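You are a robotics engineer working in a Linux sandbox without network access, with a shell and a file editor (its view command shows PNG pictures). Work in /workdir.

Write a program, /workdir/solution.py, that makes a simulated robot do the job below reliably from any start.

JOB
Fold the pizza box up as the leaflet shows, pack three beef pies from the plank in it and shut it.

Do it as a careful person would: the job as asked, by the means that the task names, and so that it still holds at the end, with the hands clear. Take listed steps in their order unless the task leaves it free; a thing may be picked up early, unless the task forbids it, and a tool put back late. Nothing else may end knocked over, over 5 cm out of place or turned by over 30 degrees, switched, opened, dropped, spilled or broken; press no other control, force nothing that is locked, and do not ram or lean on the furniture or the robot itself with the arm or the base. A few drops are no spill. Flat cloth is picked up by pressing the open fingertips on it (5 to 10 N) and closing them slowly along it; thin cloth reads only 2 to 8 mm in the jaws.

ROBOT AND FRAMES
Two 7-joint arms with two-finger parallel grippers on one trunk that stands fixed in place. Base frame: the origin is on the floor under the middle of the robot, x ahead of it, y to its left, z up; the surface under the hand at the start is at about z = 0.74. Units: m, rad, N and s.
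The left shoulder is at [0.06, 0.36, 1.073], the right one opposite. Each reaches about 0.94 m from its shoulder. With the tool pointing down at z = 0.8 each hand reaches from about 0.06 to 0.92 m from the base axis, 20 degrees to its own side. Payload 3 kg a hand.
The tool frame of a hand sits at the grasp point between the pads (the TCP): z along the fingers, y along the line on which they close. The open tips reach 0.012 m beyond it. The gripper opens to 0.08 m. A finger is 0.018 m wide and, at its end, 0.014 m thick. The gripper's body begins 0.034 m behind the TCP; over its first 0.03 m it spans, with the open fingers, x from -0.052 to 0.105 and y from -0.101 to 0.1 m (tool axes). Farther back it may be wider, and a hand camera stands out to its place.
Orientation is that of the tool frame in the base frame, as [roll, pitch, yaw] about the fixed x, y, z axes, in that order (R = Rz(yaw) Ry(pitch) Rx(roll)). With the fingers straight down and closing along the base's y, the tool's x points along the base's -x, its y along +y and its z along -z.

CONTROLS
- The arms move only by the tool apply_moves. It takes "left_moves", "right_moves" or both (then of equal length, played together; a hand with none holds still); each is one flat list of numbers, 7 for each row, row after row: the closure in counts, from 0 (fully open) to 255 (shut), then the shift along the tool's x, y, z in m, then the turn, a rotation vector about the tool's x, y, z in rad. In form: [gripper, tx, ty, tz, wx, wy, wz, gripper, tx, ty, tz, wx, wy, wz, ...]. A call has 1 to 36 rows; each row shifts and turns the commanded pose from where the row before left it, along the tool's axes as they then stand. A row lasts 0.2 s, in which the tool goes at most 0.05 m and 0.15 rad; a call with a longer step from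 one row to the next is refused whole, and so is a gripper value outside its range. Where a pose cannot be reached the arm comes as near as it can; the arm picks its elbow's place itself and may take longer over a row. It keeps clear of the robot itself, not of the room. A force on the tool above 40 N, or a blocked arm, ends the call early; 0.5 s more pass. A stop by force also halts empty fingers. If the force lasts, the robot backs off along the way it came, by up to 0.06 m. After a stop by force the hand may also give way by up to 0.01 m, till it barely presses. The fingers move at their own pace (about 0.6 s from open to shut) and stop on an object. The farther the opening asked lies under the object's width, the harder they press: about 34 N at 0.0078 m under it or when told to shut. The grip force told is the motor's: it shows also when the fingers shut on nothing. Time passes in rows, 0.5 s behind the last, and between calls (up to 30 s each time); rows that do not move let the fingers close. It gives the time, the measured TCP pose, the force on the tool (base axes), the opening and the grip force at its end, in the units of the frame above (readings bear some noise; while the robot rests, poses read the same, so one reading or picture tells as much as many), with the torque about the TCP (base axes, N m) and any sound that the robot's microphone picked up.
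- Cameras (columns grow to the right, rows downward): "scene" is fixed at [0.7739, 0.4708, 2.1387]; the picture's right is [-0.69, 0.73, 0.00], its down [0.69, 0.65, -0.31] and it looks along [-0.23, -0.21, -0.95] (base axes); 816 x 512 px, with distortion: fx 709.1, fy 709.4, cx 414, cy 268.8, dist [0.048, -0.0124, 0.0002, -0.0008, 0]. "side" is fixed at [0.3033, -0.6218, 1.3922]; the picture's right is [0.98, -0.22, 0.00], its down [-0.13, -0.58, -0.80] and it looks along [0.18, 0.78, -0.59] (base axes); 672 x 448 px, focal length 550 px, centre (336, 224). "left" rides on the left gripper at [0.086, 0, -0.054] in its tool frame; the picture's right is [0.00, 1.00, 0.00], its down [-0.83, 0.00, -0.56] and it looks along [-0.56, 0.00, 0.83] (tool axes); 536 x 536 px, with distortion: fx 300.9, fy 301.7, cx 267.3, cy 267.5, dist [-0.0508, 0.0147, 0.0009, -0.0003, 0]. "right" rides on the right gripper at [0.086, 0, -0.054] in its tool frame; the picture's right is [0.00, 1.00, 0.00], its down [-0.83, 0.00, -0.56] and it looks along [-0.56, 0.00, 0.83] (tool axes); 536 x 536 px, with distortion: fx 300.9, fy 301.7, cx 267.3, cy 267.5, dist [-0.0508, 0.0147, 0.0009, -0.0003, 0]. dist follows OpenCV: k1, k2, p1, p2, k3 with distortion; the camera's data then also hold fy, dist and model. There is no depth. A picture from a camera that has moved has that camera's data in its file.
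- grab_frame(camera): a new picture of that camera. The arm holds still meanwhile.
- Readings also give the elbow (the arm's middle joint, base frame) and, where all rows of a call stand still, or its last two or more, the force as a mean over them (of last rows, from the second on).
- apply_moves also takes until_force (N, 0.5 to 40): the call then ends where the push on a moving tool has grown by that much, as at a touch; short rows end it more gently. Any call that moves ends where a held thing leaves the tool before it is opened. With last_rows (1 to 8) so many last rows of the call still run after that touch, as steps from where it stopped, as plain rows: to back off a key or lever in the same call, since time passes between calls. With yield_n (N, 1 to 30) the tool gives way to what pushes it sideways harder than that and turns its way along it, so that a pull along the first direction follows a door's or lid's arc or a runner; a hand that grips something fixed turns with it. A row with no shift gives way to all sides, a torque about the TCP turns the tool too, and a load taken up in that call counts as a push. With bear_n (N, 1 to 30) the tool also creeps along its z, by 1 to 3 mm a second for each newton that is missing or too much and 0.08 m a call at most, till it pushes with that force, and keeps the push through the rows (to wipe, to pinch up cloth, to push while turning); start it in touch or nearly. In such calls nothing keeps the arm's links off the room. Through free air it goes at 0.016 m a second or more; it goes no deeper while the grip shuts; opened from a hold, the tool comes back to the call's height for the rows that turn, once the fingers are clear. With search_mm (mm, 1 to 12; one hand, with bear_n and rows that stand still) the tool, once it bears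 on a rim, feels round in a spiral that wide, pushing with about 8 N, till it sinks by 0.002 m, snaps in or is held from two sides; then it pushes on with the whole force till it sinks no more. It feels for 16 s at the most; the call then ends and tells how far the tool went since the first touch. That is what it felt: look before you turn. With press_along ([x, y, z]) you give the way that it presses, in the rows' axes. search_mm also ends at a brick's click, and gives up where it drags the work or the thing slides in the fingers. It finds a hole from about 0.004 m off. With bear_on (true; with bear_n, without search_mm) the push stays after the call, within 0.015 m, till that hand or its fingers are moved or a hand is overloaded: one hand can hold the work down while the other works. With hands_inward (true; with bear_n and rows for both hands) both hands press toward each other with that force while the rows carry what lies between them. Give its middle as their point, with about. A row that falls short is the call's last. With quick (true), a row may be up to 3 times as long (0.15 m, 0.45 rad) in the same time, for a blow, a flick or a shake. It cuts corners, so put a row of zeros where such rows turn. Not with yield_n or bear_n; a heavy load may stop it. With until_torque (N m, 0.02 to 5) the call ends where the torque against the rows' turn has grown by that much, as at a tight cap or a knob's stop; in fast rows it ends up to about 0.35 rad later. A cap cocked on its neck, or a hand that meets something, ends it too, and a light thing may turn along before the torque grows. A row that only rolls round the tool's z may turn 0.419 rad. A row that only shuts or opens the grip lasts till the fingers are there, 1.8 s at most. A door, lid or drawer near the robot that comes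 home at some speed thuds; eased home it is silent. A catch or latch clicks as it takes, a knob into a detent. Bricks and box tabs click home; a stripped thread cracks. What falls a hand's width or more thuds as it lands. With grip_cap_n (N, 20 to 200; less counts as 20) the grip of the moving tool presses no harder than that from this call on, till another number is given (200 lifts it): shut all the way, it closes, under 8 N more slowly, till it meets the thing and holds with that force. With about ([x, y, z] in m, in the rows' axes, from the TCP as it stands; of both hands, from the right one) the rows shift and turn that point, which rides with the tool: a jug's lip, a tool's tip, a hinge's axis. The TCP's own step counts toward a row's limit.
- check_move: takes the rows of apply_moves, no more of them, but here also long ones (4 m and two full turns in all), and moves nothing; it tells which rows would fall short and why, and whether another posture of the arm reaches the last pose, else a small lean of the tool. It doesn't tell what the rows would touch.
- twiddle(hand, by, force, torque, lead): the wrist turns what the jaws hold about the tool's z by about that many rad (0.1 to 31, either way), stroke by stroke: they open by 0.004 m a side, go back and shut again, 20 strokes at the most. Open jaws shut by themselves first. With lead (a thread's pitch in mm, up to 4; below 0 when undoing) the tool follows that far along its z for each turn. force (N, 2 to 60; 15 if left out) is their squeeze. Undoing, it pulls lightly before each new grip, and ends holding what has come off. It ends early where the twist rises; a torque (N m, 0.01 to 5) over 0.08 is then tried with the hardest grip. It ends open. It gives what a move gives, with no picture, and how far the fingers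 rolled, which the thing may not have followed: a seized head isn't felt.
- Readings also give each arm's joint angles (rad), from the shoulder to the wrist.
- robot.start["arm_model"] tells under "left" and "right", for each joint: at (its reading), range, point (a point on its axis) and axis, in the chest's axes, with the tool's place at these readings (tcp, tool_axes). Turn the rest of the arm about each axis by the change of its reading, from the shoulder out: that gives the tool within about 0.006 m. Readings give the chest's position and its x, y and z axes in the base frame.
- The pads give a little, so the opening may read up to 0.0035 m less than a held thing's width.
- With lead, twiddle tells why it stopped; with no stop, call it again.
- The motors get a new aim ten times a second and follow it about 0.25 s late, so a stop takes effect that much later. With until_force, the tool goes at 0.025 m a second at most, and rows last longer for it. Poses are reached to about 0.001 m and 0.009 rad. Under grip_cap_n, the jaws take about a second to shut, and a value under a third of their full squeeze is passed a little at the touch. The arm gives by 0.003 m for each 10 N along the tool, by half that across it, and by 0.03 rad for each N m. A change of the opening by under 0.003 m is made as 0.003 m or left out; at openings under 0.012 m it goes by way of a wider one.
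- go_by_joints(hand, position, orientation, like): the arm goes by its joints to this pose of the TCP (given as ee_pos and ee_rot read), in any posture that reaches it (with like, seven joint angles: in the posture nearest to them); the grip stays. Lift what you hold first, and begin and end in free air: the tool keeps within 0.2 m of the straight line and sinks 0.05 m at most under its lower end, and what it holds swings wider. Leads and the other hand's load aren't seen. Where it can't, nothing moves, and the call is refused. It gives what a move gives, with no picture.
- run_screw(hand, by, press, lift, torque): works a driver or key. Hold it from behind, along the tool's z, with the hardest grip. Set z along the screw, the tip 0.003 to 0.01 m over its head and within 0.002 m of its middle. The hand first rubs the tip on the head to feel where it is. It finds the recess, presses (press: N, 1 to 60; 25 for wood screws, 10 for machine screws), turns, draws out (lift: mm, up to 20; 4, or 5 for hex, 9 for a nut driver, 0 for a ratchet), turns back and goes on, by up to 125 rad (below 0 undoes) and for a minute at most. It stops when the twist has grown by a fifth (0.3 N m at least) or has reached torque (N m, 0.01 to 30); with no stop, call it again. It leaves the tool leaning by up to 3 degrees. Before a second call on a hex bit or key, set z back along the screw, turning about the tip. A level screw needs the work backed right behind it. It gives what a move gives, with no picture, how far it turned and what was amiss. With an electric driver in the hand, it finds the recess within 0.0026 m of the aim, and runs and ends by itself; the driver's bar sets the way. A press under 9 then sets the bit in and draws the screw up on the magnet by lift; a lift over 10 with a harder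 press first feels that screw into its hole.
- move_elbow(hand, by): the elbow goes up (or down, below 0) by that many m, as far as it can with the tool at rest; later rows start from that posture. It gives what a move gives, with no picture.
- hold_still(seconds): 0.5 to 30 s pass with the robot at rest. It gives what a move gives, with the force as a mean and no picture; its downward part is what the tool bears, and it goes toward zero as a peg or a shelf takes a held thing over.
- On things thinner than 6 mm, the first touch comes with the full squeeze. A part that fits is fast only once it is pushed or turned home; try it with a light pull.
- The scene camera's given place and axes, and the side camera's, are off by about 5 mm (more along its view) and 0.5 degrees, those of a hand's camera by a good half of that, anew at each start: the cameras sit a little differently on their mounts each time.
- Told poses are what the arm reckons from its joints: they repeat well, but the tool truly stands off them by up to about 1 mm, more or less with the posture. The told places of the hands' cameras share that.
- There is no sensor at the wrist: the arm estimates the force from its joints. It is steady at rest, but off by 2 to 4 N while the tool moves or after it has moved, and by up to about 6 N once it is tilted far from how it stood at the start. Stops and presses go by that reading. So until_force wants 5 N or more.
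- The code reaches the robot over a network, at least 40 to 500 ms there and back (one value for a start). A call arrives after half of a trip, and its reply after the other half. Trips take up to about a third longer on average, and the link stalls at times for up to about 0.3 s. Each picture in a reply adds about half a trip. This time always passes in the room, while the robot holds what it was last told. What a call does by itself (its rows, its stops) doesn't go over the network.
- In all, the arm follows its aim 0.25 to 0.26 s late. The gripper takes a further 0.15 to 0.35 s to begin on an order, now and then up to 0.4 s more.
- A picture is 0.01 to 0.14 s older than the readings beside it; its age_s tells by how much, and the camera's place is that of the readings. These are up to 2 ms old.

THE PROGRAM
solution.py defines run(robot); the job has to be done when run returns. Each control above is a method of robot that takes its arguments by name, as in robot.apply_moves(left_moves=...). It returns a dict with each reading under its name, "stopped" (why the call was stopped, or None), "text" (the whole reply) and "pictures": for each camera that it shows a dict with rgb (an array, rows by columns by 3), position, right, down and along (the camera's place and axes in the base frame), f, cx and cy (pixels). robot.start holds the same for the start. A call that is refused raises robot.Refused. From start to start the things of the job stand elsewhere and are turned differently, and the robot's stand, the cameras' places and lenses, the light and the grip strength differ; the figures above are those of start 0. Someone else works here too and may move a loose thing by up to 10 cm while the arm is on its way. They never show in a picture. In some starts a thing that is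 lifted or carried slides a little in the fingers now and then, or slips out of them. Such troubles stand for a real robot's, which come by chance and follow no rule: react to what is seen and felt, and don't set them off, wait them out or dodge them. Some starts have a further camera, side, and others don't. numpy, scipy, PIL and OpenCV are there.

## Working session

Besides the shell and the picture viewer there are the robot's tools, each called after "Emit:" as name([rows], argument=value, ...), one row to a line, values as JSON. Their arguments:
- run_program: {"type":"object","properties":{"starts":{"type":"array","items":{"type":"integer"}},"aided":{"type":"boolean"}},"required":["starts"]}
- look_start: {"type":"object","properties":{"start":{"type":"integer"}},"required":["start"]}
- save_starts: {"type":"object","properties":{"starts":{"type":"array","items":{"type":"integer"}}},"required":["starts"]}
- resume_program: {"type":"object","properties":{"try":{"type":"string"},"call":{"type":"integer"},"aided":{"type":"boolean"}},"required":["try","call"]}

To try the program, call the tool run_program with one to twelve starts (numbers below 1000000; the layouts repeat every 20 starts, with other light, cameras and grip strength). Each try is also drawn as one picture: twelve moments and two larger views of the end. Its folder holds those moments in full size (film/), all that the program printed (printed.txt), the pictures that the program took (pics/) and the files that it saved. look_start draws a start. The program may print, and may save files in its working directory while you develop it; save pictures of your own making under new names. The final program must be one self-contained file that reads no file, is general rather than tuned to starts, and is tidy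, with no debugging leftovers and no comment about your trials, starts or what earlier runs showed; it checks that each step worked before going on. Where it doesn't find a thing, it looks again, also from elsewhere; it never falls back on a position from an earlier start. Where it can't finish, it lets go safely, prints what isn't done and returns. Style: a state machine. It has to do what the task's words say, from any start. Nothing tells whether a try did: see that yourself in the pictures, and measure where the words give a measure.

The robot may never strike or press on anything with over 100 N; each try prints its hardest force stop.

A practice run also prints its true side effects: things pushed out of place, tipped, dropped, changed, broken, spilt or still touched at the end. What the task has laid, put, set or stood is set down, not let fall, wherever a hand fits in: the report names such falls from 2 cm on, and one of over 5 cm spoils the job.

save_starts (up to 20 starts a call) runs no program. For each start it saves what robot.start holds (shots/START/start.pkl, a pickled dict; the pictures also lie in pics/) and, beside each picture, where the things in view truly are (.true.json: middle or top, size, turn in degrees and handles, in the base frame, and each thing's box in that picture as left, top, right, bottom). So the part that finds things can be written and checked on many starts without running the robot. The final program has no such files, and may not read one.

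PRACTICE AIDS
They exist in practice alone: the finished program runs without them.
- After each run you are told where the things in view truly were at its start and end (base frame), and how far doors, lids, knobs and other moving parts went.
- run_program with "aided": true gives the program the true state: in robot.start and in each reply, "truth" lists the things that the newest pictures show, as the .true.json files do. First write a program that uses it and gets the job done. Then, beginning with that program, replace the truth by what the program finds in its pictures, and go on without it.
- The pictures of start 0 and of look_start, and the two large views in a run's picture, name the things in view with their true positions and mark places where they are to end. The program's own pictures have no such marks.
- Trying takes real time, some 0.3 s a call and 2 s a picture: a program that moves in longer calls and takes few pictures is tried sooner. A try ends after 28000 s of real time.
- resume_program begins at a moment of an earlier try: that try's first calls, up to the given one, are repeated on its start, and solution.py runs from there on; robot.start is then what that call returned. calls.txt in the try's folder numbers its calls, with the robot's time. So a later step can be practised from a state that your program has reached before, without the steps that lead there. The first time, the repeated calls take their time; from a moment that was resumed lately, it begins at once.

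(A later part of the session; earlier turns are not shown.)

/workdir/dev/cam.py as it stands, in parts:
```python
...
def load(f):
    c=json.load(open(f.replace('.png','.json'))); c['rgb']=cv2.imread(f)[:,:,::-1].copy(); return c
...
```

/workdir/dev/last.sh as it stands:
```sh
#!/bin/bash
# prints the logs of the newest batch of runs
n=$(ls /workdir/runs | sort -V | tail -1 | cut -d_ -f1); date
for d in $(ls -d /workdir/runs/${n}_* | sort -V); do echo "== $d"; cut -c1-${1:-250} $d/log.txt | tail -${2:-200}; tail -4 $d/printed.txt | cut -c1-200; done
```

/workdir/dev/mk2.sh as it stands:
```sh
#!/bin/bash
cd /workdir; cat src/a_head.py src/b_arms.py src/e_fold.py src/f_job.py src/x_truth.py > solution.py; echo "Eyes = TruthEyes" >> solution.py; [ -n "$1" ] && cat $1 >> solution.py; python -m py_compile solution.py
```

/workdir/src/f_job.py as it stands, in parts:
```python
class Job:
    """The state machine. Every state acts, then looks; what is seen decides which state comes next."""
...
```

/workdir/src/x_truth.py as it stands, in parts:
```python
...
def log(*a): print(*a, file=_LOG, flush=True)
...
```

```bash
cd /workdir; grep -n "pack\|raise_lid\|start_lid" runs/065_start11/trace.txt | cut -c1-190 | head -50; grep -n "raise_front" runs/065_start15/trace.txt | cut -c1-170 | head -30
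```

```text
118:318 start_lid/lid_off_table r[ 0 -322 120] e[0.1 0.1 0.3] F[-1 -1 1] w36 elb -25 -39 
119:320 hold_tray/start_lid l[0 30 150] e[0.3 0.3 -0.1] F[1 1 -2] w80 elb -31 -39 
122:325 start_lid/lid_off_table r[-0 -324 26] e[-0 -0.4 0.5] F[-1 1 -0] w36 elb -12 -35 
123:327 grip/start_lid r[-1 -324 25] e[-0.5 0.2 -0.7] F[0 3 -0] w2 elb -12 -35 flap=100
124:330 start_lid/lid_off_table r[-0 -219 198] e[-0.4 0.4 -0.1] F[-1 0 1] w2 elb -12 28 flap=89 lid=12
125:335 start_lid/lid_off_table r[-0 -295 116] e[-0.2 -0.3 0 ] F[1 -2 2] w2 elb -12 8 flap=99 lid=2
126:337 grip/start_lid r[-0 -295 116] e[-0.4 -0.2 0.1] F[-0 0 1] w36 elb -12 8 lid=-2
127:339 start_lid/lid_off_table r[ 0 -320 189] e[0.3 -0.1 -0.6] F[-0 0 0] w36 elb -12 -9 back=12
128:340 rise/start_lid l[1 31 141] e[0.5 0.8 0.6] F[0 1 -3] w80 elb -15 -9 
130:347 raise_lid/lid_up r[ 1 -379 145] e[0.5 -0.6 0.6] F[-2 0 1] w0 elb -22 -33 
131:350 hold_tray/raise_lid l[1 30 151] e[0.5 0.2 0.9] F[2 1 -0] w80 elb -25 -33 
134:354 raise_lid/lid_up r[-1 -348 34] e[-1.2 0.6 -0.2] F[-2 -0 2] w0 elb -3 -60 
135:359 raise_lid/lid_up r[2 -56 210] e[2 -6.3 2.2] F[-2 -17 6] w0 elb -7 -42 flap=126 lid=26 nW=31
136:368 raise_lid/lid_up r[ 0 -267 157] e[0.3 -0.4 -0.1] F[-1 1 2] w0 elb -5 -33 flap=102 lid=10
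137:371 raise_lid/lid_up r[ 1 -340 270] e[0.9 -0.3 0.3] F[-1 0 2] w0 elb -5 3 back=38
138:372 rise/raise_lid l[0 30 140] e[0.2 0.2 -0.3] F[1 -1 -2] w80 elb -9 3 
146:393 pack l[317 314 131] e[-0.8 0.9 1.1] F[1 -1 1] w76 elb -58 15 
147:395 pack l[318 313 51] e[-0.1 0.2 -0.6] F[1 -0 -1] w76 elb -62 15 
148:396 pack l[318 312 31] e[-0.2 -0.8 1 ] F[0 -1 0] w76 elb -61 15 
149:398 grip/pack l[317 312 31] e[-0.4 -0.6 1 ] F[-0 -2 1] w47 elb -61 15 
150:STOP 400 pack l[206 197 81] e[0 0 0] F[0 -2 -2] w40 elb -69 15 
155:409 pack l[208 197 130] e[-0.1 -0.8 0.2] F[1 -2 1] w76 elb -64 -9 
156:411 pack l[209 199 39] e[0.6 0.7 -1.1] F[2 0 0] w76 elb -67 -9 
157:412 pack l[208 198 18] e[0.1 -0.3 0.5] F[4 -0 -1] w76 elb -67 -9 
158:414 grip/pack l[208 198 18] e[-0.1 -0.4 0.5] F[4 -1 0] w47 elb -67 -9 
159:418 pack l[36 24 21] e[-0 -0.3 0.2] F[-1 1 -0] w47 elb -63 -9 
160:419 grip/pack l[36 24 21] e[-0 -0.3 0.3] F[-1 1 0] w64 elb -63 -9 
161:421 rise/pack l[36 24 121] e[-0.3 -0.2 0.6] F[0 -1 -2] w64 elb -52 -10 
163:426 pack l[221 328 130] e[0.2 0.1 0.2] F[2 -0 -2] w76 elb -83 -10 
164:429 pack l[221 328 53] e[0.6 0.6 0.9] F[-0 -1 -1] w76 elb -5 -10 
165:430 pack l[221 327 29] e[0.1 -0.9 -0.8] F[2 1 0] w76 elb -5 -10 
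166:434 grip/pack l[220 328 30] e[-0.2 0.1 -0.5] F[-0 0 -1] w40 elb -4 -10 
167:434 grip/pack l[220 328 30] e[-0.2 0.1 -0.5] F[-0 0 -1] w40 elb -4 -10 
168:439 pack l[-36 25 22] e[0.1 0.6 1.2] F[1 1 2] w47 elb 9 -10 
169:441 grip/pack l[-36 25 21] e[0.3 0.8 0.2] F[0 0 1] w64 elb 9 -10 
170:442 rise/pack l[-36 24 120] e[-0.1 0.3 -0.2] F[2 -0 -1] w64 elb 6 -10 
172:448 pack l[130 365 130] e[1 0.2 0 ] F[1 -1 -0] w76 elb -21 -9 
173:449 pack l[129 365 52] e[-0.1 0.3 0.3] F[2 0 2] w76 elb -29 -9 
174:450 pack l[129 364 30] e[-0.3 -0.6 0.1] F[1 -1 -0] w76 elb -29 -9 
175:452 grip/pack l[129 364 30] e[-0.4 -0.5 0 ] F[1 -1 -1] w47 elb -29 -9 
176:457 pack l[-0 -39 21] e[-0.3 -0.7 0 ] F[-0 -1 -0] w47 elb 29 -9 
177:459 grip/pack l[-0 -39 21] e[-0.4 -0.7 0 ] F[-0 0 -0] w64 elb 30 -9 
178:460 rise/pack l[-0 -39 120] e[-0.1 -0.5 -0.4] F[2 -1 -0] w64 elb 26 -9 
50:150 raise_front/front l[-1 210 140] e[-0.6 0.2 0 ] F[1 1 -1] w20 r[1 -90 141] e[0.7 -0.1 1.2] F[-1 -1 -1] w20 elb -9 -2 
51:152 press/raise_front r[1 -72 19] e[0.6 -0.3 -0.4] F[-2 0 0] w20 elb -9 -41 
52:153 press/raise_front r[0 -72 16] e[0.4 -0.5 8.8] F[-8 -7 26] w20 elb -9 -40 
53:155 lift_edge/raise_front l[0 211 16] e[0.1 0.8 0.3] F[1 1 -1] w20 elb 33 -40 
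54:STOP 156 lift_edge/raise_front l[-0 208 13] e[0 0 0] F[0 2 -0] w20 elb 33 -40 
59:168 raise_front/front l[-0 211 139] e[-0.3 0.7 -0.9] F[-0 3 1] w21 r[2 -90 140] e[1.9 0.4 0.2] F[-1 -1 -0] w20 elb -10 -3 
60:170 press/raise_front r[1 -72 19] e[0.9 -0.4 -0.3] F[-1 -1 -1] w20 elb -10 -47 
61:171 press/raise_front r[1 -72 16] e[1.1 -0.2 9 ] F[-4 -4 22] w20 elb -10 -47 
62:173 lift_edge/raise_front l[-0 210 16] e[-0.1 -0.3 0.2] F[1 0 0] w21 elb 34 -47 
63:175 lift_edge/raise_front l[-0 205 14] e[-0.2 5.9 -1.4] F[2 16 -1] w21 elb 35 -46 
64:178 lift_edge/raise_front l[-0 212 25] e[-0.4 0.5 -0.4] F[-0 1 -0] w21 elb 35 -46 inner=11
65:179 raise_front/front l[-0 207 15] e[-0 -0.2 -0.1] F[0 1 0] w21 elb 35 -46 
66:STOP 180 raise_front/front l[-0 196 19] e[0 0 0] F[0 1 0] w21 elb 36 -45 top=2
71:192 raise_front/front l[0 210 140] e[0.1 0.4 -0.5] F[0 1 0] w20 r[1 -90 140] e[0.6 -0.3 0.4] F[-0 -0 0] w21 elb -9 -1 
72:193 press/raise_front r[-0 -72 19] e[-0.3 -0.4 -0 ] F[-1 1 0] w21 elb -9 -50 
73:195 press/raise_front r[1 -71 16] e[0.8 0.7 8.8] F[-10 -5 25] w20 elb -9 -50 
74:197 lift_edge/raise_front l[-0 209 16] e[-0.1 -0.8 0.2] F[-0 1 0] w20 elb 37 -50 
75:199 lift_edge/raise_front l[0 205 16] e[0 6.2 -0.1] F[1 17 4] w20 elb 42 -50 inner=16
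76:202 lift_edge/raise_front l[-0 211 26] e[-0.2 0.4 -0.1] F[1 1 0] w20 elb 42 -50 
77:203 raise_front/front l[0 207 15] e[0 0.2 -0.1] F[2 1 -0] w20 elb 42 -50 
78:206 raise_front/front l[1 91 87] e[0.5 0.9 1.2] F[1 2 3] w20 elb 44 -49 inner=53 top=16 front=75
79:212 raise_front/front l[0 190 120] e[0.1 0.5 -0.4] F[1 2 -2] w20 elb 6 -49 inner=28 top=5 front=37
80:214 rise/raise_front r[0 -72 109] e[0.1 0.4 -1.1] F[-1 1 -0] w21 elb 6 -25 
```

View /workdir/runs/065_start11/film.png

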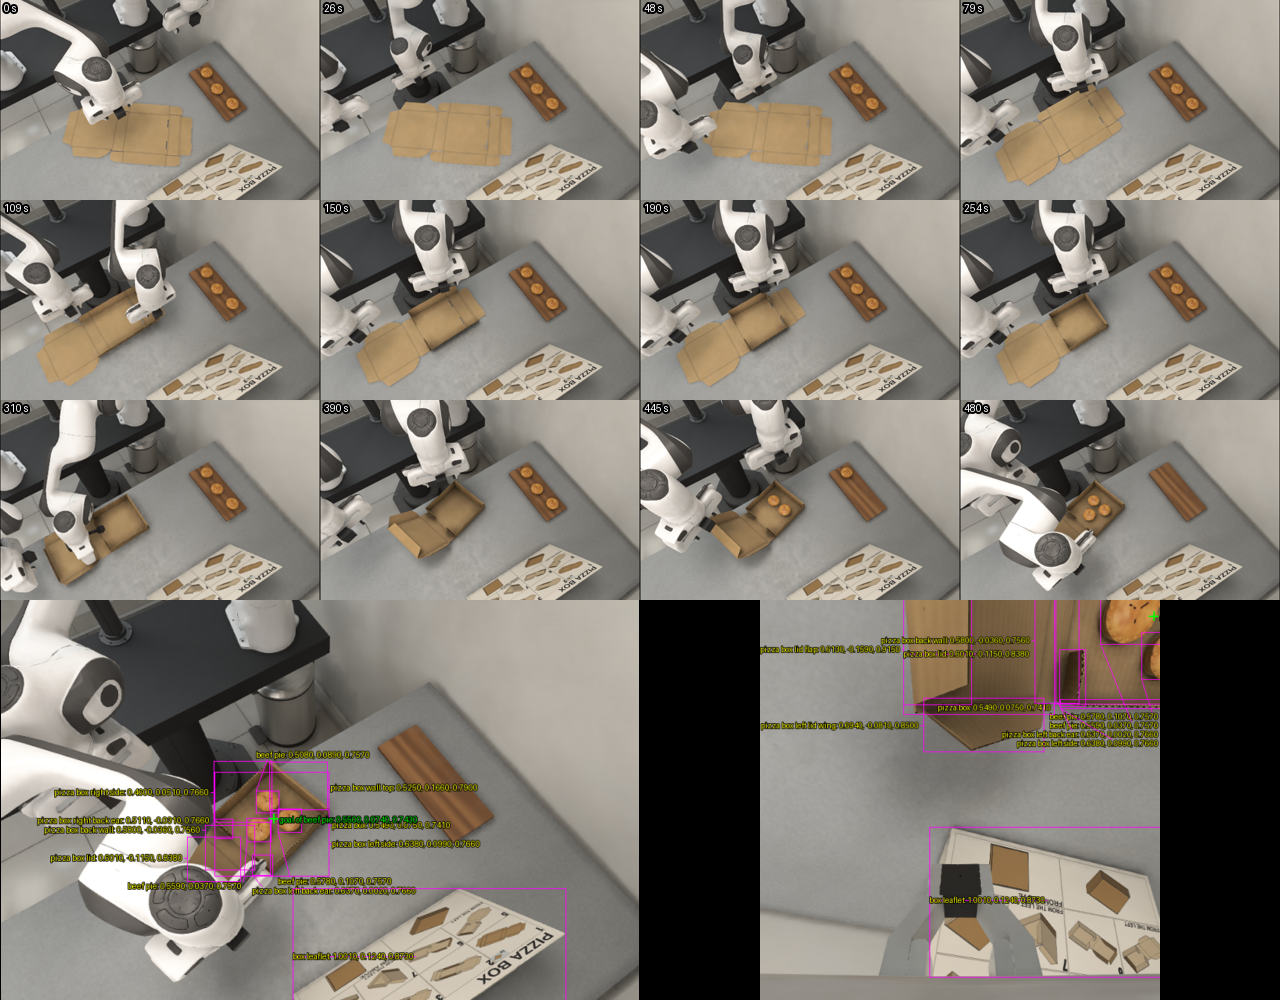

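```bash
cd /workdir; awk '$2>=393 && $2<=440' runs/065_start11/calls.txt | grep -v grab_frame | tr '\n' ';'; cat > dev/x4.py <<'EOF'
def run(robot):
    job = Job(robot); arms = job.arms
    arms.opening['left'] = 76
    r = robot.apply_moves(left_moves=[round(255*(1-46.5/80)),0,0,0,0,0,0]*4)
    log(r['text'])
    for k in range(3):
        r = robot.hold_still(seconds=0.5); log(r['time'], r['left_grip_width'], r['left_gripper_force'], r['stopped'])
    r = robot.apply_moves(left_moves=[round(255*(1-46.5/80)),0,0,-0.003,0,0,0]*4)
    log(r['time'], r['left_grip_width'], r['left_gripper_force'], r['stopped'])
EOF
dev/mk2.sh dev/x4.py; grep -n "pie" runs/065_start11/printed.txt | head -3 | cut -c1-200
```

```text
221 393.4 s apply_moves;223 394.9 s apply_moves;224 396.1 s apply_moves;225 397.9 s apply_moves;226 400.1 s apply_moves;227 401.0 s apply_moves;228 402.4 s apply_moves;229 403.6 s apply_moves;230 406.5 s apply_moves;235 409.2 s apply_moves;237 410.7 s apply_moves;238 411.9 s apply_moves;239 413.7 s apply_moves;240 417.5 s apply_moves;241 419.3 s apply_moves;242 420.9 s apply_moves;243 422.7 s apply_moves;248 426.1 s apply_moves;249 427.6 s move_elbow;251 428.9 s apply_moves;252 430.1 s apply_moves;253 432.6 s apply_moves;254 434.3 s apply_moves;255 439.1 s apply_moves;
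```

Emit:
resume_program(try="065_start11", call=252, aided=true)

```text
start 11: the program ran to its end; ended at 437 s after 5 calls; force stops 0; side effects: pz pie broken; pz pie is still touched; picture: runs/066_start11/film.png
truly, at the start (base frame, m): pizza box middle [0.67, 0.062, 0.741], turned 142.0 degrees; beef pie middle [0.676, 0.449, 0.766], turned -50.0 degrees; pizza box inside top [0.669, 0.061, 0.743], turned 142.0 degrees; beef pie middle [0.578, 0.461, 0.766], turned -10.0 degrees; beef pie middle [0.774, 0.46, 0.766], turned -90.0 degrees; pizza box back wall middle [0.597, -0.033, 0.741], turned to -0.0 degrees (shut 90.0, open 0.0); pizza box right back ear middle [0.506, 0.038, 0.741], turned to 0.0 degrees (shut 90.0, open 0.0); pizza box left back ear middle [0.688, -0.103, 0.741], turned to 0.0 degrees (shut 90.0, open 0.0); pizza box lid middle [0.526, -0.124, 0.741], turned to 0.0 degrees (shut 90.0, open 0.0); pizza box right side middle [0.579, 0.133, 0.741], turned to 0.0 degrees (shut 90.0, open 0.0); pizza box left side middle [0.762, -0.008, 0.741], turned to 0.0 degrees (shut 90.0, open 0.0); pizza box right lid wing middle [0.44, -0.062, 0.741], turned to 0.0 degrees (shut 90.0, open 0.0); pizza box left lid wing middle [0.608, -0.192, 0.741], turned to 0.0 degrees (shut 90.0, open 0.0); pizza box front wall middle [0.744, 0.158, 0.741], turned to -0.0 degrees (shut 90.0, open 0.0); pizza box right front ear middle [0.654, 0.23, 0.741], turned to -0.0 degrees (shut 90.0, open 0.0); pizza box wall top middle [0.761, 0.18, 0.741], turned to -0.0 degrees (shut 90.0, open 0.0)
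truly, at the end (base frame, m): pizza box middle [0.549, 0.075, 0.741], turned -165.0 degrees; beef pie middle [0.578, 0.107, 0.757], turned -90.0 degrees; pizza box inside top [0.55, 0.074, 0.743], turned -165.0 degrees; beef pie middle [0.578, 0.461, 0.766], turned -10.0 degrees; beef pie middle [0.676, 0.449, 0.778], turned -51.0 degrees; plank middle [0.676, 0.455, 0.746], turned 90.0 degrees; pizza box lid flap middle [0.613, -0.158, 0.915], turned to 101.8 degrees (shut 90.0, open 0.0); pizza box lid middle [0.601, -0.115, 0.838], turned to 9.9 degrees (shut 90.0, open 0.0); pizza box right lid wing middle [0.503, -0.133, 0.85], turned to 49.2 degrees (shut 90.0, open 0.0); pizza box left lid wing middle [0.694, -0.081, 0.85], turned to 51.4 degrees (shut 90.0, open 0.0); pizza box left front ear middle [0.585, 0.182, 0.766], turned to 89.9 degrees (shut 90.0, open 0.0); pizza box back wall middle [0.58, -0.036, 0.756], turned to 37.4 degrees (shut 90.0, open 0.0); pizza box right back ear middle [0.511, -0.031, 0.766], turned to 90.7 degrees (shut 90.0, open 0.0); pizza box front wall middle [0.524, 0.169, 0.766], turned to 89.5 degrees (shut 90.0, open 0.0); pizza box wall top middle [0.525, 0.166, 0.79], turned to 79.9 degrees (shut 90.0, open 0.0); pizza box inner wall middle [0.526, 0.162, 0.767], turned to 99.1 degrees (shut 90.0, open 0.0)
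truly, parts that move: pizza box back wall turns from 90 (shut) to 0 (open) degrees: -0 at the start, -0.5 to 38.2 on the way, 37.4 at the end; pizza box right back ear turns from 90 (shut) to 0 (open) degrees: 0 at the start, 0 to 157.6 on the way, 90.7 at the end; pizza box left back ear turns from 90 (shut) to 0 (open) degrees: 0 at the start, -7.9 to 156.6 on the way, 89.7 at the end; pizza box lid turns from 90 (shut) to 0 (open) degrees: 0 at the start, -2 to 25.6 on the way, 9.9 at the end; pizza box right side turns from 90 (shut) to 0 (open) degrees: 0 at the start, 0 to 131.7 on the way, 88.7 at the end; pizza box left side turns from 90 (shut) to 0 (open) degrees: 0 at the start, 0 to 139.7 on the way, 88.6 at the end; pizza box right lid wing turns from 90 (shut) to 0 (open) degrees: 0 at the start, 0 to 99.3 on the way, 49.2 at the end; pizza box left lid wing turns from 90 (shut) to 0 (open) degrees: 0 at the start, 0 to 102.1 on the way, 51.4 at the end
```

```bash
cd /workdir; dev/last.sh 300 | grep -v "^right\|chest\|joint ang"
```

```text
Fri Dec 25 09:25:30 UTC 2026
== /workdir/runs/066_start11
time: 432.6
left_ee_pos: [0.676, 0.4491, 0.769]
left_ee_rot: [-3.138, -0.002, -2.878]
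left_contact_force: [-0.3, 0.8, 0.9]
left_mean force: [0.84, 0.97, 0.59]
left_ft_torque: [-0.1, -0.26, -0.01]
left_grip_width: 0.0407
left_gripper_force: 11.8
left_elbow: [0.3239, 0.3939, 1.2631]
left joints allow a turn about the tool's z of: [4.363, -2.443]
stopped in row 4 (left hand): the held thing left the tool; the commanded pose is now the measured one
433.7 0.0464 6.9 None
434.8 0.0466 0.7 None
435.9 0.047 1.5 None
437.3 0.047 0.7 None
```

```bash
cd /workdir; sed -n 150,155p runs/065_start11/trace.txt | cut -c1-150; cat > dev/x4.py <<'EOF'
def run(robot):
    def g(w, n=1, dz=0.0, **k):
        t = robot.hold_still(seconds=0.5)['time'] if False else None
        r = robot.apply_moves(left_moves=[round(255*(1-w/80)),0,0,dz,0,0,0]*n, **k)
        return '%.1f w%.1f f%.1f%s' % (r['time'], 1000*r['left_grip_width'], r['left_gripper_force'], ' STOP' if r['stopped'] else '')
    def h():
        r = robot.hold_still(seconds=0.5); return 'w%.1f f%.1f' % (1000*r['left_grip_width'], r['left_gripper_force'])
    for k in range(3):
        log('M2', g(46.5), h(), '|', g(76))
    for k in range(3):
        log('M3', g(58), g(46.5), h(), '|', g(76))
    for k in range(3):
        log('M1', g(46.5, 4), h(), '|', g(76))
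    for k in range(2):
        log('M5', g(58), g(52), g(49), g(46), h(), '|', g(76))
    for k in range(2):
        log('M6', g(48), h(), '|', g(76))
    for k in range(3):
        log('M4', g(46.5, grip_cap_n=20), h(), '|', g(76))
EOF
dev/mk2.sh dev/x4.py
```

```text
STOP 400 pack l[206 197 81] e[0 0 0] F[0 -2 -2] w40 elb -69 15 
401 back_out/let_go l[218 210 80] e[0.4 0.2 0.1] F[2 0 -2] w46 elb -69 15 
402 rise/<lambda> l[217 209 149] e[-0.5 -0.3 -0.8] F[2 -1 -3] w46 elb -62 15 
404 rise/<lambda> r[-92 -334 315] e[-0 0.3 1.4] F[-1 0 1] w80 elb -62 17 
406 view_from_above/look l[-30 80 301] e[0.1 0.3 1.4] F[2 1 -1] w80 r[-30 -250 301] e[-0.4 -0.3 0.9] F[-2 1 2] w80 elb 15 -9 
409 pack l[208 197 130] e[-0.1 -0.8 0.2] F[1 -2 1] w76 elb -64 -9 
```

Emit:
resume_program(try="065_start11", call=252, aided=true)

```text
start 11: the program ran to its end; ended at 502 s after 57 calls; force stops 0; side effects: pz pie broken; picture: runs/067_start11/film.png
truly, at the start (base frame, m): pizza box middle [0.67, 0.062, 0.741], turned 142.0 degrees; beef pie middle [0.676, 0.449, 0.766], turned -50.0 degrees; pizza box inside top [0.669, 0.061, 0.743], turned 142.0 degrees; beef pie middle [0.578, 0.461, 0.766], turned -10.0 degrees; beef pie middle [0.774, 0.46, 0.766], turned -90.0 degrees; pizza box back wall middle [0.597, -0.033, 0.741], turned to -0.0 degrees (shut 90.0, open 0.0); pizza box right back ear middle [0.506, 0.038, 0.741], turned to 0.0 degrees (shut 90.0, open 0.0); pizza box left back ear middle [0.688, -0.103, 0.741], turned to 0.0 degrees (shut 90.0, open 0.0); pizza box lid middle [0.526, -0.124, 0.741], turned to 0.0 degrees (shut 90.0, open 0.0); pizza box right side middle [0.579, 0.133, 0.741], turned to 0.0 degrees (shut 90.0, open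 0.0); pizza box left side middle [0.762, -0.008, 0.741], turned to 0.0 degrees (shut 90.0, open 0.0); pizza box right lid wing middle [0.44, -0.062, 0.741], turned to 0.0 degrees (shut 90.0, open 0.0); pizza box left lid wing middle [0.608, -0.192, 0.741], turned to 0.0 degrees (shut 90.0, open 0.0); pizza box front wall middle [0.744, 0.158, 0.741], turned to -0.0 degrees (shut 90.0, open 0.0); pizza box right front ear middle [0.654, 0.23, 0.741], turned to -0.0 degrees (shut 90.0, open 0.0); pizza box wall top middle [0.761, 0.18, 0.741], turned to -0.0 degrees (shut 90.0, open 0.0)
truly, at the end (base frame, m): pizza box middle [0.549, 0.075, 0.741], turned -165.0 degrees; beef pie middle [0.578, 0.107, 0.757], turned -90.0 degrees; pizza box inside top [0.55, 0.074, 0.743], turned -165.0 degrees; beef pie middle [0.578, 0.461, 0.766], turned -10.0 degrees; beef pie middle [0.676, 0.449, 0.766], turned -51.0 degrees; plank middle [0.676, 0.455, 0.746], turned 90.0 degrees; pizza box lid flap middle [0.613, -0.158, 0.915], turned to 101.8 degrees (shut 90.0, open 0.0); pizza box lid middle [0.601, -0.115, 0.838], turned to 9.9 degrees (shut 90.0, open 0.0); pizza box right lid wing middle [0.503, -0.133, 0.85], turned to 49.2 degrees (shut 90.0, open 0.0); pizza box left lid wing middle [0.694, -0.081, 0.85], turned to 51.4 degrees (shut 90.0, open 0.0); pizza box left front ear middle [0.585, 0.182, 0.766], turned to 89.9 degrees (shut 90.0, open 0.0); pizza box back wall middle [0.58, -0.036, 0.756], turned to 37.4 degrees (shut 90.0, open 0.0); pizza box right back ear middle [0.511, -0.031, 0.766], turned to 90.7 degrees (shut 90.0, open 0.0); pizza box front wall middle [0.524, 0.169, 0.766], turned to 89.5 degrees (shut 90.0, open 0.0); pizza box wall top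 middle [0.525, 0.166, 0.79], turned to 79.9 degrees (shut 90.0, open 0.0); pizza box inner wall middle [0.526, 0.162, 0.767], turned to 99.1 degrees (shut 90.0, open 0.0)
truly, parts that move: pizza box back wall turns from 90 (shut) to 0 (open) degrees: -0 at the start, -0 to 37.4 on the way, 37.4 at the end; pizza box right back ear turns from 90 (shut) to 0 (open) degrees: 0 at the start, 0 to 90.7 on the way, 90.7 at the end; pizza box left back ear turns from 90 (shut) to 0 (open) degrees: 0 at the start, 0 to 0 on the way, 0 at the end; pizza box lid turns from 90 (shut) to 0 (open) degrees: 0 at the start, 0 to 9.9 on the way, 9.9 at the end; pizza box right side turns from 90 (shut) to 0 (open) degrees: 0 at the start, 0 to 0 on the way, 0 at the end; pizza box left side turns from 90 (shut) to 0 (open) degrees: 0 at the start, 0 to 0 on the way, 0 at the end; pizza box right lid wing turns from 90 (shut) to 0 (open) degrees: 0 at the start, 0 to 49.2 on the way, 49.2 at the end; pizza box left lid wing turns from 90 (shut) to 0 (open) degrees: 0 at the start, 0 to 51.4 on the way, 51.4 at the end
```

```bash
cd /workdir; dev/last.sh 300
```

```text
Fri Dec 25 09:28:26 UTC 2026
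== /workdir/runs/067_start11
M2 431.3 w48.1 f4.2 w43.6 f19.9 | 433.6 w76.0 f0.0
M2 434.8 w46.6 f2.6 w46.6 f2.3 | 437.0 w75.6 f0.1
M2 439.2 w46.6 f1.3 STOP w46.6 f1.9 | 441.4 w75.8 f0.0
M3 442.6 w57.8 f0.1 443.9 w46.6 f3.5 w46.3 f2.3 | 446.1 w76.1 f0.1
M3 447.3 w58.1 f0.1 448.5 w47.0 f2.3 w46.8 f1.4 | 450.8 w75.8 f0.0
M3 451.9 w57.8 f0.1 453.1 w46.6 f2.9 w46.3 f1.7 | 455.4 w76.3 f0.1
M1 457.2 w46.8 f2.0 w46.8 f1.9 | 459.5 w75.8 f0.1
M1 461.3 w46.4 f1.5 STOP w46.4 f1.9 | 463.8 w75.4 f0.0
M1 465.6 w47.0 f1.7 w47.0 f1.7 | 467.9 w76.0 f0.1
M5 469.1 w58.0 f0.1 470.2 w52.0 f0.0 471.6 w48.6 f1.2 STOP 472.6 w46.4 f2.7 w46.3 f1.9 | 474.9 w76.1 f0.0
M5 476.0 w58.1 f0.1 477.0 w52.2 f0.1 478.4 w48.2 f0.6 STOP 479.4 w46.1 f2.2 w46.1 f1.7 | 481.6 w76.0 f0.2
M6 482.8 w48.4 f1.5 w48.2 f0.6 | 485.1 w76.3 f0.0
M6 486.7 w47.3 f8.2 w48.1 f0.8 | 489.4 w76.1 f0.2
M4 491.1 w47.0 f2.8 w46.6 f1.5 | 493.6 w75.6 f0.1
M4 495.4 w46.6 f2.9 w46.3 f2.0 | 497.6 w76.3 f0.0
M4 499.6 w47.0 f2.0 w46.8 f1.8 | 501.9 w75.8 f0.1
```

```bash
cd /workdir; cat > dev/x4.py <<'EOF'
def run(robot):
    def fmt(r): return '%.1f/%.1f%s' % (1000*r['left_grip_width'], r['left_gripper_force'], '!' if r['stopped'] else '')
    def g(ws, dz=0.0, **k):
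        rows = []
        for i, w in enumerate(ws): rows += [round(255*(1-w/80)),0,0,dz*(-1)**i,0,0,0]
        return fmt(robot.apply_moves(left_moves=rows, **k))
    def h(): return fmt(robot.hold_still(seconds=0.5))
    def trial(name, pre, ws, **k):
        out = []
        for i in range(10):
            g([pre]*2); out.append(g(ws, **k)+' '+h())
        log(name, ' | '.join(out))
    trial('A 48.5', 62, [48.5])
    trial('B 50', 62, [50])
    trial('E 48.5 moving', 62, [48.5]*2, dz=0.0005)
    trial('G 46.5', 62, [46.5])
    trial('H 44.5', 62, [44.5])
    trial('C cap 48.5', 62, [48.5], grip_cap_n=20)
    trial('C cap 46.5', 62, [46.5], grip_cap_n=20)
    g([76]*2)
EOF
dev/mk2.sh dev/x4.py
```

```text
(no output)
```

Emit:
resume_program(try="065_start11", call=252, aided=true)

```text
start 11: the program ran to its end; ended at 698 s after 211 calls; force stops 0; side effects: pz pie broken; picture: runs/068_start11/film.png
truly, at the start (base frame, m): pizza box middle [0.67, 0.062, 0.741], turned 142.0 degrees; beef pie middle [0.676, 0.449, 0.766], turned -50.0 degrees; pizza box inside top [0.669, 0.061, 0.743], turned 142.0 degrees; beef pie middle [0.578, 0.461, 0.766], turned -10.0 degrees; beef pie middle [0.774, 0.46, 0.766], turned -90.0 degrees; pizza box back wall middle [0.597, -0.033, 0.741], turned to -0.0 degrees (shut 90.0, open 0.0); pizza box right back ear middle [0.506, 0.038, 0.741], turned to 0.0 degrees (shut 90.0, open 0.0); pizza box left back ear middle [0.688, -0.103, 0.741], turned to 0.0 degrees (shut 90.0, open 0.0); pizza box lid middle [0.526, -0.124, 0.741], turned to 0.0 degrees (shut 90.0, open 0.0); pizza box right side middle [0.579, 0.133, 0.741], turned to 0.0 degrees (shut 90.0, open 0.0); pizza box left side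 middle [0.762, -0.008, 0.741], turned to 0.0 degrees (shut 90.0, open 0.0); pizza box right lid wing middle [0.44, -0.062, 0.741], turned to 0.0 degrees (shut 90.0, open 0.0); pizza box left lid wing middle [0.608, -0.192, 0.741], turned to 0.0 degrees (shut 90.0, open 0.0); pizza box front wall middle [0.744, 0.158, 0.741], turned to -0.0 degrees (shut 90.0, open 0.0); pizza box right front ear middle [0.654, 0.23, 0.741], turned to -0.0 degrees (shut 90.0, open 0.0); pizza box wall top middle [0.761, 0.18, 0.741], turned to -0.0 degrees (shut 90.0, open 0.0)
truly, at the end (base frame, m): pizza box middle [0.549, 0.075, 0.741], turned -165.0 degrees; beef pie middle [0.578, 0.107, 0.757], turned -90.0 degrees; pizza box inside top [0.55, 0.074, 0.743], turned -165.0 degrees; beef pie middle [0.578, 0.461, 0.766], turned -10.0 degrees; beef pie middle [0.677, 0.448, 0.766], turned -51.0 degrees; plank middle [0.676, 0.455, 0.746], turned 90.0 degrees; pizza box lid flap middle [0.613, -0.158, 0.915], turned to 101.8 degrees (shut 90.0, open 0.0); pizza box lid middle [0.601, -0.115, 0.838], turned to 9.9 degrees (shut 90.0, open 0.0); pizza box right lid wing middle [0.503, -0.133, 0.85], turned to 49.2 degrees (shut 90.0, open 0.0); pizza box left lid wing middle [0.694, -0.081, 0.85], turned to 51.4 degrees (shut 90.0, open 0.0); pizza box left front ear middle [0.585, 0.182, 0.766], turned to 89.9 degrees (shut 90.0, open 0.0); pizza box back wall middle [0.58, -0.036, 0.756], turned to 37.4 degrees (shut 90.0, open 0.0); pizza box right back ear middle [0.511, -0.031, 0.766], turned to 90.7 degrees (shut 90.0, open 0.0); pizza box front wall middle [0.524, 0.169, 0.766], turned to 89.5 degrees (shut 90.0, open 0.0); pizza box wall top middle [0.525, 0.166, 0.79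], turned to 79.9 degrees (shut 90.0, open 0.0); pizza box inner wall middle [0.526, 0.162, 0.767], turned to 99.1 degrees (shut 90.0, open 0.0)
truly, parts that move: pizza box back wall turns from 90 (shut) to 0 (open) degrees: -0 at the start, -0 to 37.4 on the way, 37.4 at the end; pizza box right back ear turns from 90 (shut) to 0 (open) degrees: 0 at the start, 0 to 90.7 on the way, 90.7 at the end; pizza box left back ear turns from 90 (shut) to 0 (open) degrees: 0 at the start, 0 to 0 on the way, 0 at the end; pizza box lid turns from 90 (shut) to 0 (open) degrees: 0 at the start, 0 to 9.9 on the way, 9.9 at the end; pizza box right side turns from 90 (shut) to 0 (open) degrees: 0 at the start, 0 to 0 on the way, 0 at the end; pizza box left side turns from 90 (shut) to 0 (open) degrees: 0 at the start, 0 to 0 on the way, 0 at the end; pizza box right lid wing turns from 90 (shut) to 0 (open) degrees: 0 at the start, 0 to 49.2 on the way, 49.2 at the end; pizza box left lid wing turns from 90 (shut) to 0 (open) degrees: 0 at the start, 0 to 51.4 on the way, 51.4 at the end
```

```bash
cd /workdir; dev/last.sh 300
```

```text
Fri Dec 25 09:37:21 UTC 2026
== /workdir/runs/068_start11
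A 48.5 49.5/2.9 49.3/2.5 | 49.3/2.1 49.1/2.5 | 49.3/3.2 49.1/2.3 | 49.1/2.9 49.0/2.7 | 48.8/3.8 48.2/2.9 | 49.1/2.8 49.0/2.1 | 48.8/3.9 48.2/3.0 | 49.1/2.9 49.0/2.6 | 49.3/4.4 48.8/2.4 | 49.7/2.6 49.0/1.2
B 50 50.2/1.7 50.4/1.9 | 49.7/3.1 49.3/2.3 | 49.7/2.9 49.3/1.6 | 50.0/2.2 49.9/2.6 | 50.6/1.6 50.4/1.6 | 50.0/3.6 49.5/2.2 | 50.2/2.2 50.0/1.9 | 45.5/14.9! 50.2/1.1 | 49.7/7.2 49.7/0.1 | 50.6/1.7 50.2/0.9
E 48.5 moving 48.8/1.9 48.8/1.5 | 48.8/0.6! 49.0/1.3 | 42.5/10.6! 48.8/1.0 | 48.6/1.9! 48.6/1.2 | 49.1/1.3 49.0/0.9 | 48.8/1.8 48.6/1.8 | 49.1/1.5 49.0/1.1 | 48.2/1.6! 48.2/1.7 | 48.8/1.6 48.8/1.4 | 49.1/1.2 49.1/1.2
G 46.5 47.0/2.6 46.8/2.1 | 47.2/4.1 46.4/2.7 | 47.2/2.7 47.2/1.6 | 47.2/2.8 46.8/2.7 | 47.2/4.5 46.6/2.3 | 47.0/1.5! 47.0/1.6 | 47.0/2.8 46.6/2.2 | 47.0/4.9 46.3/2.4 | 47.0/2.1 47.0/1.9 | 47.0/4.2 46.4/2.7
H 44.5 45.5/3.4 45.4/3.2 | 45.5/3.3 45.4/3.6 | 45.7/4.1 45.4/3.3 | 45.7/4.3 45.4/2.8 | 45.5/3.2 45.4/2.6 | 45.5/3.1 45.4/3.1 | 45.7/3.5 45.4/2.7 | 45.7/3.3 45.4/2.8 | 45.5/3.1 45.4/3.6 | 45.5/3.7 45.4/2.7
C cap 48.5 48.4/1.5! 48.4/0.7 | 48.4/1.4! 48.4/1.4 | 47.7/2.2! 47.5/1.9 | 49.3/1.7 49.0/0.8 | 48.4/2.6 48.2/0.9 | 47.9/1.5! 47.9/1.8 | 49.3/0.9 49.1/1.7 | 48.2/1.8! 48.2/1.4 | 48.4/0.8! 48.4/1.6 | 48.4/1.2! 48.4/1.4
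C cap 46.5 46.8/2.0 46.6/2.5 | 47.3/2.5 40.3/10.3 | 40.1/9.6! 46.1/1.2 | 40.1/9.7! 46.8/1.5 | 47.0/2.4 46.6/1.5 | 40.0/9.8! 47.0/1.5 | 40.0/9.6! 47.0/2.7 | 40.0/9.7! 46.4/8.3 | 40.0/9.8! 47.0/1.4 | 46.1/1.8! 46.1/2.0
```

```bash
cd /workdir; cat > dev/x4.py <<'EOF'
def run(robot):
    def fmt(r): return '%.1f/%.1f%s' % (1000*r['left_grip_width'], r['left_gripper_force'], '!' if r['stopped'] else '')
    def g(ws, dz=0.0, **k):
        rows = []
        for i, w in enumerate(ws): rows += [round(255*(1-w/80)),0,0,dz*(-1)**i,0,0,0]
        return fmt(robot.apply_moves(left_moves=rows, **k))
    def h(): return fmt(robot.hold_still(seconds=0.5))
    def trial(name, pre, ws, n, **k):
        out = []
        for i in range(n):
            g([pre]*2); out.append(g(ws, **k)+' '+h())
        log(name, ' | '.join(out))
    trial('B 50', 76, [50], 12)
    trial('B 50 from 53', 53.3, [50], 8)
    trial('C cap 50', 62, [50], 6, grip_cap_n=20)
    g([62]*2, grip_cap_n=200); log(g([50]*3))
    c = round(255*(1-50/80))
    for k, row in enumerate(([0,0,-0.02], [0,0,-0.03], [0.04,0,0], [-0.04,0,0], [0,0.04,0], [0,-0.04,0], [0.03,0.03,0])):
        r = robot.apply_moves(left_moves=([c]+row+[0,0,0])*(1 if k < 2 else 2))
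        log(row, fmt(r), r['left_ee_pos'], [t['centre'] for t in r['truth'] if t['name']=='beef pie'][:3])
    g([76]*3); r = robot.apply_moves(left_moves=[12,0,0,-0.02,0,0,0]); log(r['text'][-100:], [t['centre'] for t in r['truth'] if t['name']=='beef pie'])
EOF
dev/mk2.sh dev/x4.py
```

```text
(no output)
```

Emit:
resume_program(try="065_start11", call=224, aided=true)

```text
start 11: the program ran to its end; ended at 506 s after 89 calls; force stops 0; side effects: beef pie was let fall 4 cm into its place; picture: runs/069_start11/film.png
truly, at the start (base frame, m): pizza box middle [0.67, 0.062, 0.741], turned 142.0 degrees; beef pie middle [0.676, 0.449, 0.766], turned -50.0 degrees; pizza box inside top [0.669, 0.061, 0.743], turned 142.0 degrees; beef pie middle [0.578, 0.461, 0.766], turned -10.0 degrees; beef pie middle [0.774, 0.46, 0.766], turned -90.0 degrees; pizza box back wall middle [0.597, -0.033, 0.741], turned to -0.0 degrees (shut 90.0, open 0.0); pizza box right back ear middle [0.506, 0.038, 0.741], turned to 0.0 degrees (shut 90.0, open 0.0); pizza box left back ear middle [0.688, -0.103, 0.741], turned to 0.0 degrees (shut 90.0, open 0.0); pizza box lid middle [0.526, -0.124, 0.741], turned to 0.0 degrees (shut 90.0, open 0.0); pizza box right side middle [0.579, 0.133, 0.741], turned to 0.0 degrees (shut 90.0, open 0.0); pizza box left side middle [0.762, -0.008, 0.741], turned to 0.0 degrees (shut 90.0, open 0.0); pizza box right lid wing middle [0.44, -0.062, 0.741], turned to 0.0 degrees (shut 90.0, open 0.0); pizza box left lid wing middle [0.608, -0.192, 0.741], turned to 0.0 degrees (shut 90.0, open 0.0); pizza box front wall middle [0.744, 0.158, 0.741], turned to -0.0 degrees (shut 90.0, open 0.0); pizza box right front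 ear middle [0.654, 0.23, 0.741], turned to -0.0 degrees (shut 90.0, open 0.0); pizza box wall top middle [0.761, 0.18, 0.741], turned to -0.0 degrees (shut 90.0, open 0.0)
truly, at the end (base frame, m): pizza box middle [0.549, 0.075, 0.741], turned -165.0 degrees; beef pie middle [0.702, 0.502, 0.766], turned -90.0 degrees; pizza box inside top [0.55, 0.074, 0.743], turned -165.0 degrees; beef pie middle [0.579, 0.461, 0.766], turned -10.0 degrees; beef pie middle [0.676, 0.449, 0.766], turned -50.0 degrees; plank middle [0.676, 0.455, 0.746], turned 90.0 degrees; pizza box lid flap middle [0.613, -0.158, 0.915], turned to 101.8 degrees (shut 90.0, open 0.0); pizza box right lid wing middle [0.503, -0.133, 0.85], turned to 49.2 degrees (shut 90.0, open 0.0); pizza box lid middle [0.601, -0.115, 0.838], turned to 9.9 degrees (shut 90.0, open 0.0); pizza box left lid wing middle [0.694, -0.081, 0.85], turned to 51.4 degrees (shut 90.0, open 0.0); pizza box left front ear middle [0.585, 0.182, 0.766], turned to 89.9 degrees (shut 90.0, open 0.0); pizza box right back ear middle [0.511, -0.031, 0.766], turned to 90.7 degrees (shut 90.0, open 0.0); pizza box back wall middle [0.58, -0.036, 0.756], turned to 37.4 degrees (shut 90.0, open 0.0); pizza box wall top middle [0.525, 0.166, 0.79], turned to 79.9 degrees (shut 90.0, open 0.0); pizza box front wall middle [0.524, 0.169, 0.766], turned to 89.5 degrees (shut 90.0, open 0.0); pizza box inner wall middle [0.526, 0.162, 0.767], turned to 99.1 degrees (shut 90.0, open 0.0)
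truly, parts that move: pizza box back wall turns from 90 (shut) to 0 (open) degrees: -0 at the start, -0.5 to 38.2 on the way, 37.4 at the end; pizza box right back ear turns from 90 (shut) to 0 (open) degrees: 0 at the start, 0 to 157.6 on the way, 90.7 at the end; pizza box left back ear turns from 90 (shut) to 0 (open) degrees: 0 at the start, -7.9 to 156.6 on the way, 89.7 at the end; pizza box lid turns from 90 (shut) to 0 (open) degrees: 0 at the start, -2 to 25.6 on the way, 9.9 at the end; pizza box right side turns from 90 (shut) to 0 (open) degrees: 0 at the start, 0 to 131.7 on the way, 88.7 at the end; pizza box left side turns from 90 (shut) to 0 (open) degrees: 0 at the start, 0 to 139.7 on the way, 88.6 at the end; pizza box right lid wing turns from 90 (shut) to 0 (open) degrees: 0 at the start, 0 to 99.3 on the way, 49.2 at the end; pizza box left lid wing turns from 90 (shut) to 0 (open) degrees: 0 at the start, 0 to 102.1 on the way, 51.4 at the end
```

```bash
cd /workdir; dev/last.sh 300
```

```text
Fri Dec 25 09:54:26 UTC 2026
== /workdir/runs/069_start11
B 50 50.6/1.7 46.1/1.6 | 50.0/2.2 49.7/1.9 | 50.2/1.2 50.0/1.3 | 48.8/23.6! 50.0/1.7 | 50.6/1.3 49.9/0.0 | 50.6/2.0 50.2/1.8 | 49.7/2.6 49.1/1.7 | 49.9/4.1 49.1/1.9 | 50.0/0.9! 50.0/1.4 | 50.6/1.5 50.0/0.5 | 50.0/1.1 49.9/1.8 | 50.6/1.7 50.2/1.3
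B 50 from 53 49.1/1.3! 49.0/1.1 | 49.7/1.0! 49.7/2.0 | 49.3/1.1! 49.3/1.5 | 49.1/2.0! 49.1/1.8 | 43.6/9.4! 50.0/1.0 | 49.7/1.5! 49.7/1.7 | 49.1/1.9! 49.1/1.4 | 49.0/2.2! 49.0/1.7
C cap 50 49.3/7.6 47.5/2.2 | 50.0/1.2 50.0/1.3 | 50.2/1.8 50.2/1.3 | 49.9/2.5 49.5/1.6 | 50.0/1.4 50.0/1.8 | 50.6/1.0 50.2/1.0
49.9/1.5!
[0, 0, -0.02] 50.0/1.5 [0.7742, 0.4585, 0.7923] [[0.676, 0.449, 0.766], [0.579, 0.461, 0.766], [0.775, 0.459, 0.786]]
[0, 0, -0.03] 50.0/1.2 [0.7738, 0.4591, 0.8221] [[0.775, 0.459, 0.816], [0.579, 0.461, 0.766], [0.676, 0.449, 0.766]]
[0.04, 0, 0] 50.0/0.7 [0.6963, 0.438, 0.8214] [[0.697, 0.438, 0.816], [0.579, 0.461, 0.766], [0.676, 0.449, 0.766]]
[-0.04, 0, 0] 50.0/1.6 [0.7736, 0.4583, 0.822] [[0.775, 0.458, 0.816], [0.579, 0.461, 0.766], [0.676, 0.449, 0.766]]
[0, 0.04, 0] 50.0/1.4 [0.7529, 0.5362, 0.8224] [[0.754, 0.536, 0.816], [0.579, 0.461, 0.766], [0.676, 0.449, 0.766]]
[0, -0.04, 0] 50.0/1.3 [0.7737, 0.4598, 0.822] [[0.775, 0.46, 0.816], [0.579, 0.461, 0.766], [0.676, 0.449, 0.766]]
[0.03, 0.03, 0] 50.0/1.3 [0.7015, 0.5014, 0.8224] [[0.702, 0.501, 0.816], [0.579, 0.461, 0.766], [0.676, 0.449, 0.766]]
on: [0.0, 0.0, 1.0728]
chest axes: [[1.0, 0.0, -0.0001], [0.0, 1.0, -0.0001], [0.0001, 0.0001, 1.0]] [[0.702, 0.502, 0.766], [0.579, 0.461, 0.766], [0.676, 0.449, 0.766]]
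```

```bash
cd /workdir; python - <<'EOF'
import json,glob
S=set()
for f in glob.glob('shots/*/pics/*scene*.true.json'):
    d=json.load(open(f)); d=d if isinstance(d,list) else d.get('things',d)
    for t in d:
        if t['name'] in('beef pie','plank','pizza box'): S.add((t['name'],tuple(t.get('size',()))))
print(S)
EOF
grep -n "shut_lid" runs/065_start15/trace.txt | cut -c1-220; grep -n "wings" runs/065_start15/trace.txt | head -9 | cut -c1-220
```

```text
{('plank', (0.12, 0.3, 0.012)), ('beef pie', (0.056, 0.056, 0.028)), ('pizza box', (0.183, 0.193, 0.003))}
169:447 line_up/shut_lid l[-150 -199 261] e[0.2 -0 0.7] F[2 1 -1] w80 r[150 -238 260] e[0.3 0.8 0.3] F[-0 0 1] w80 elb 10 -7 
170:448 shut_lid/shut l[-134 -225 161] e[-0.1 0.2 -0.6] F[1 1 -1] w0 r[132 -224 162] e[-0.3 0.7 0.1] F[0 0 0] w0 elb 2 -18 
171:451 shut_lid/shut l[-97 -219 168] e[-2.6 -0.3 0.3] F[-6 2 0] w0 r[97 -219 168] e[2.3 -0.3 0.5] F[8 0 -2] w0 elb 1 -16 fW=96 nW=97
172:458 shut_lid/shut l[-96 117 70] e[-1 0.2 0.7] F[-2 1 2] w0 r[95 117 73] e[0.6 -0.2 3.7] F[2 0 2] w0 elb -105 -47 fS=91 nS=92 fW=90 nW=91 flap=102 nBe=129
173:460 shut_lid/shut l[-127 117 70] e[0.1 -0.4 0.3] F[1 0 -2] w0 r[126 118 72] e[-0.5 0.7 2.1] F[-1 -1 -1] w0 elb -122 -42 nS=89 fS=89 fW=84 nW=84
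174:STOP 462 fall_out/shut_lid l[-148 140 157] e[0 0 0] F[3 1 -2] w0 r[145 82 162] e[0 0 0] F[-0 1 -1] w0 elb -308 -25 lid=57
95:254 line_up/fold_wings l[-150 -220 120] e[0.1 -0.4 0.3] F[1 1 0] w80 r[150 -260 120] e[0.1 -0.2 -0.4] F[-1 -0 -0] w80 elb 95 -15 
96:256 buckle/fold_wings l[-139 -239 15] e[-0.4 0.6 -0.8] F[1 1 0] w40 r[139 -241 16] e[0.1 -0.6 0.3] F[-0 0 -0] w40 elb 111 -14 
97:259 buckle/fold_wings l[-135 -241 17] e[-7.4 -1.3 -0.5] F[-12 2 -1] w40 r[133 -240 18] e[4.9 0.4 2 ] F[14 0 -1] w40 elb 63 -13 
98:263 buckle/fold_wings l[-140 -240 25] e[0.5 -0.2 0.4] F[1 2 0] w40 r[141 -240 25] e[-0.2 0.3 -0.3] F[-1 -0 -0] w40 elb 12 7 fW=15 nW=14
99:264 fold_wings/wings l[-141 -241 15] e[-0.5 -0.5 0.9] F[1 1 1] w40 r[141 -240 14] e[0.1 -0.2 -0.3] F[-0 0 1] w40 elb -17 -0 
100:268 fold_wings/wings l[-98 -241 23] e[-4.5 -0.8 0.1] F[-10 2 3] w40 r[98 -240 27] e[4.3 0.4 3.7] F[9 -0 3] w40 elb -16 -1 nW=89 fW=88
101:269 fold_wings/wings l[-140 -239 31] e[0.9 0.7 -0.7] F[-0 1 -0] w40 r[141 -240 32] e[-0.4 0.2 0.6] F[-1 -1 -1] w40 elb -17 -0 fW=44 nW=44
102:271 fall_out/fold_wings l[-92 -109 150] e[-0.5 0.3 0.4] F[-0 2 1] w40 r[91 -369 151] e[-0.2 0.6 0.6] F[-1 0 -0] w40 elb -6 2 
138:374 line_up/fold_wings l[-149 -221 120] e[0.9 -0.6 0.1] F[2 2 -1] w80 r[151 -260 120] e[1.1 0.5 0.2] F[-1 -1 1] w80 elb 32 2 back=34
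```

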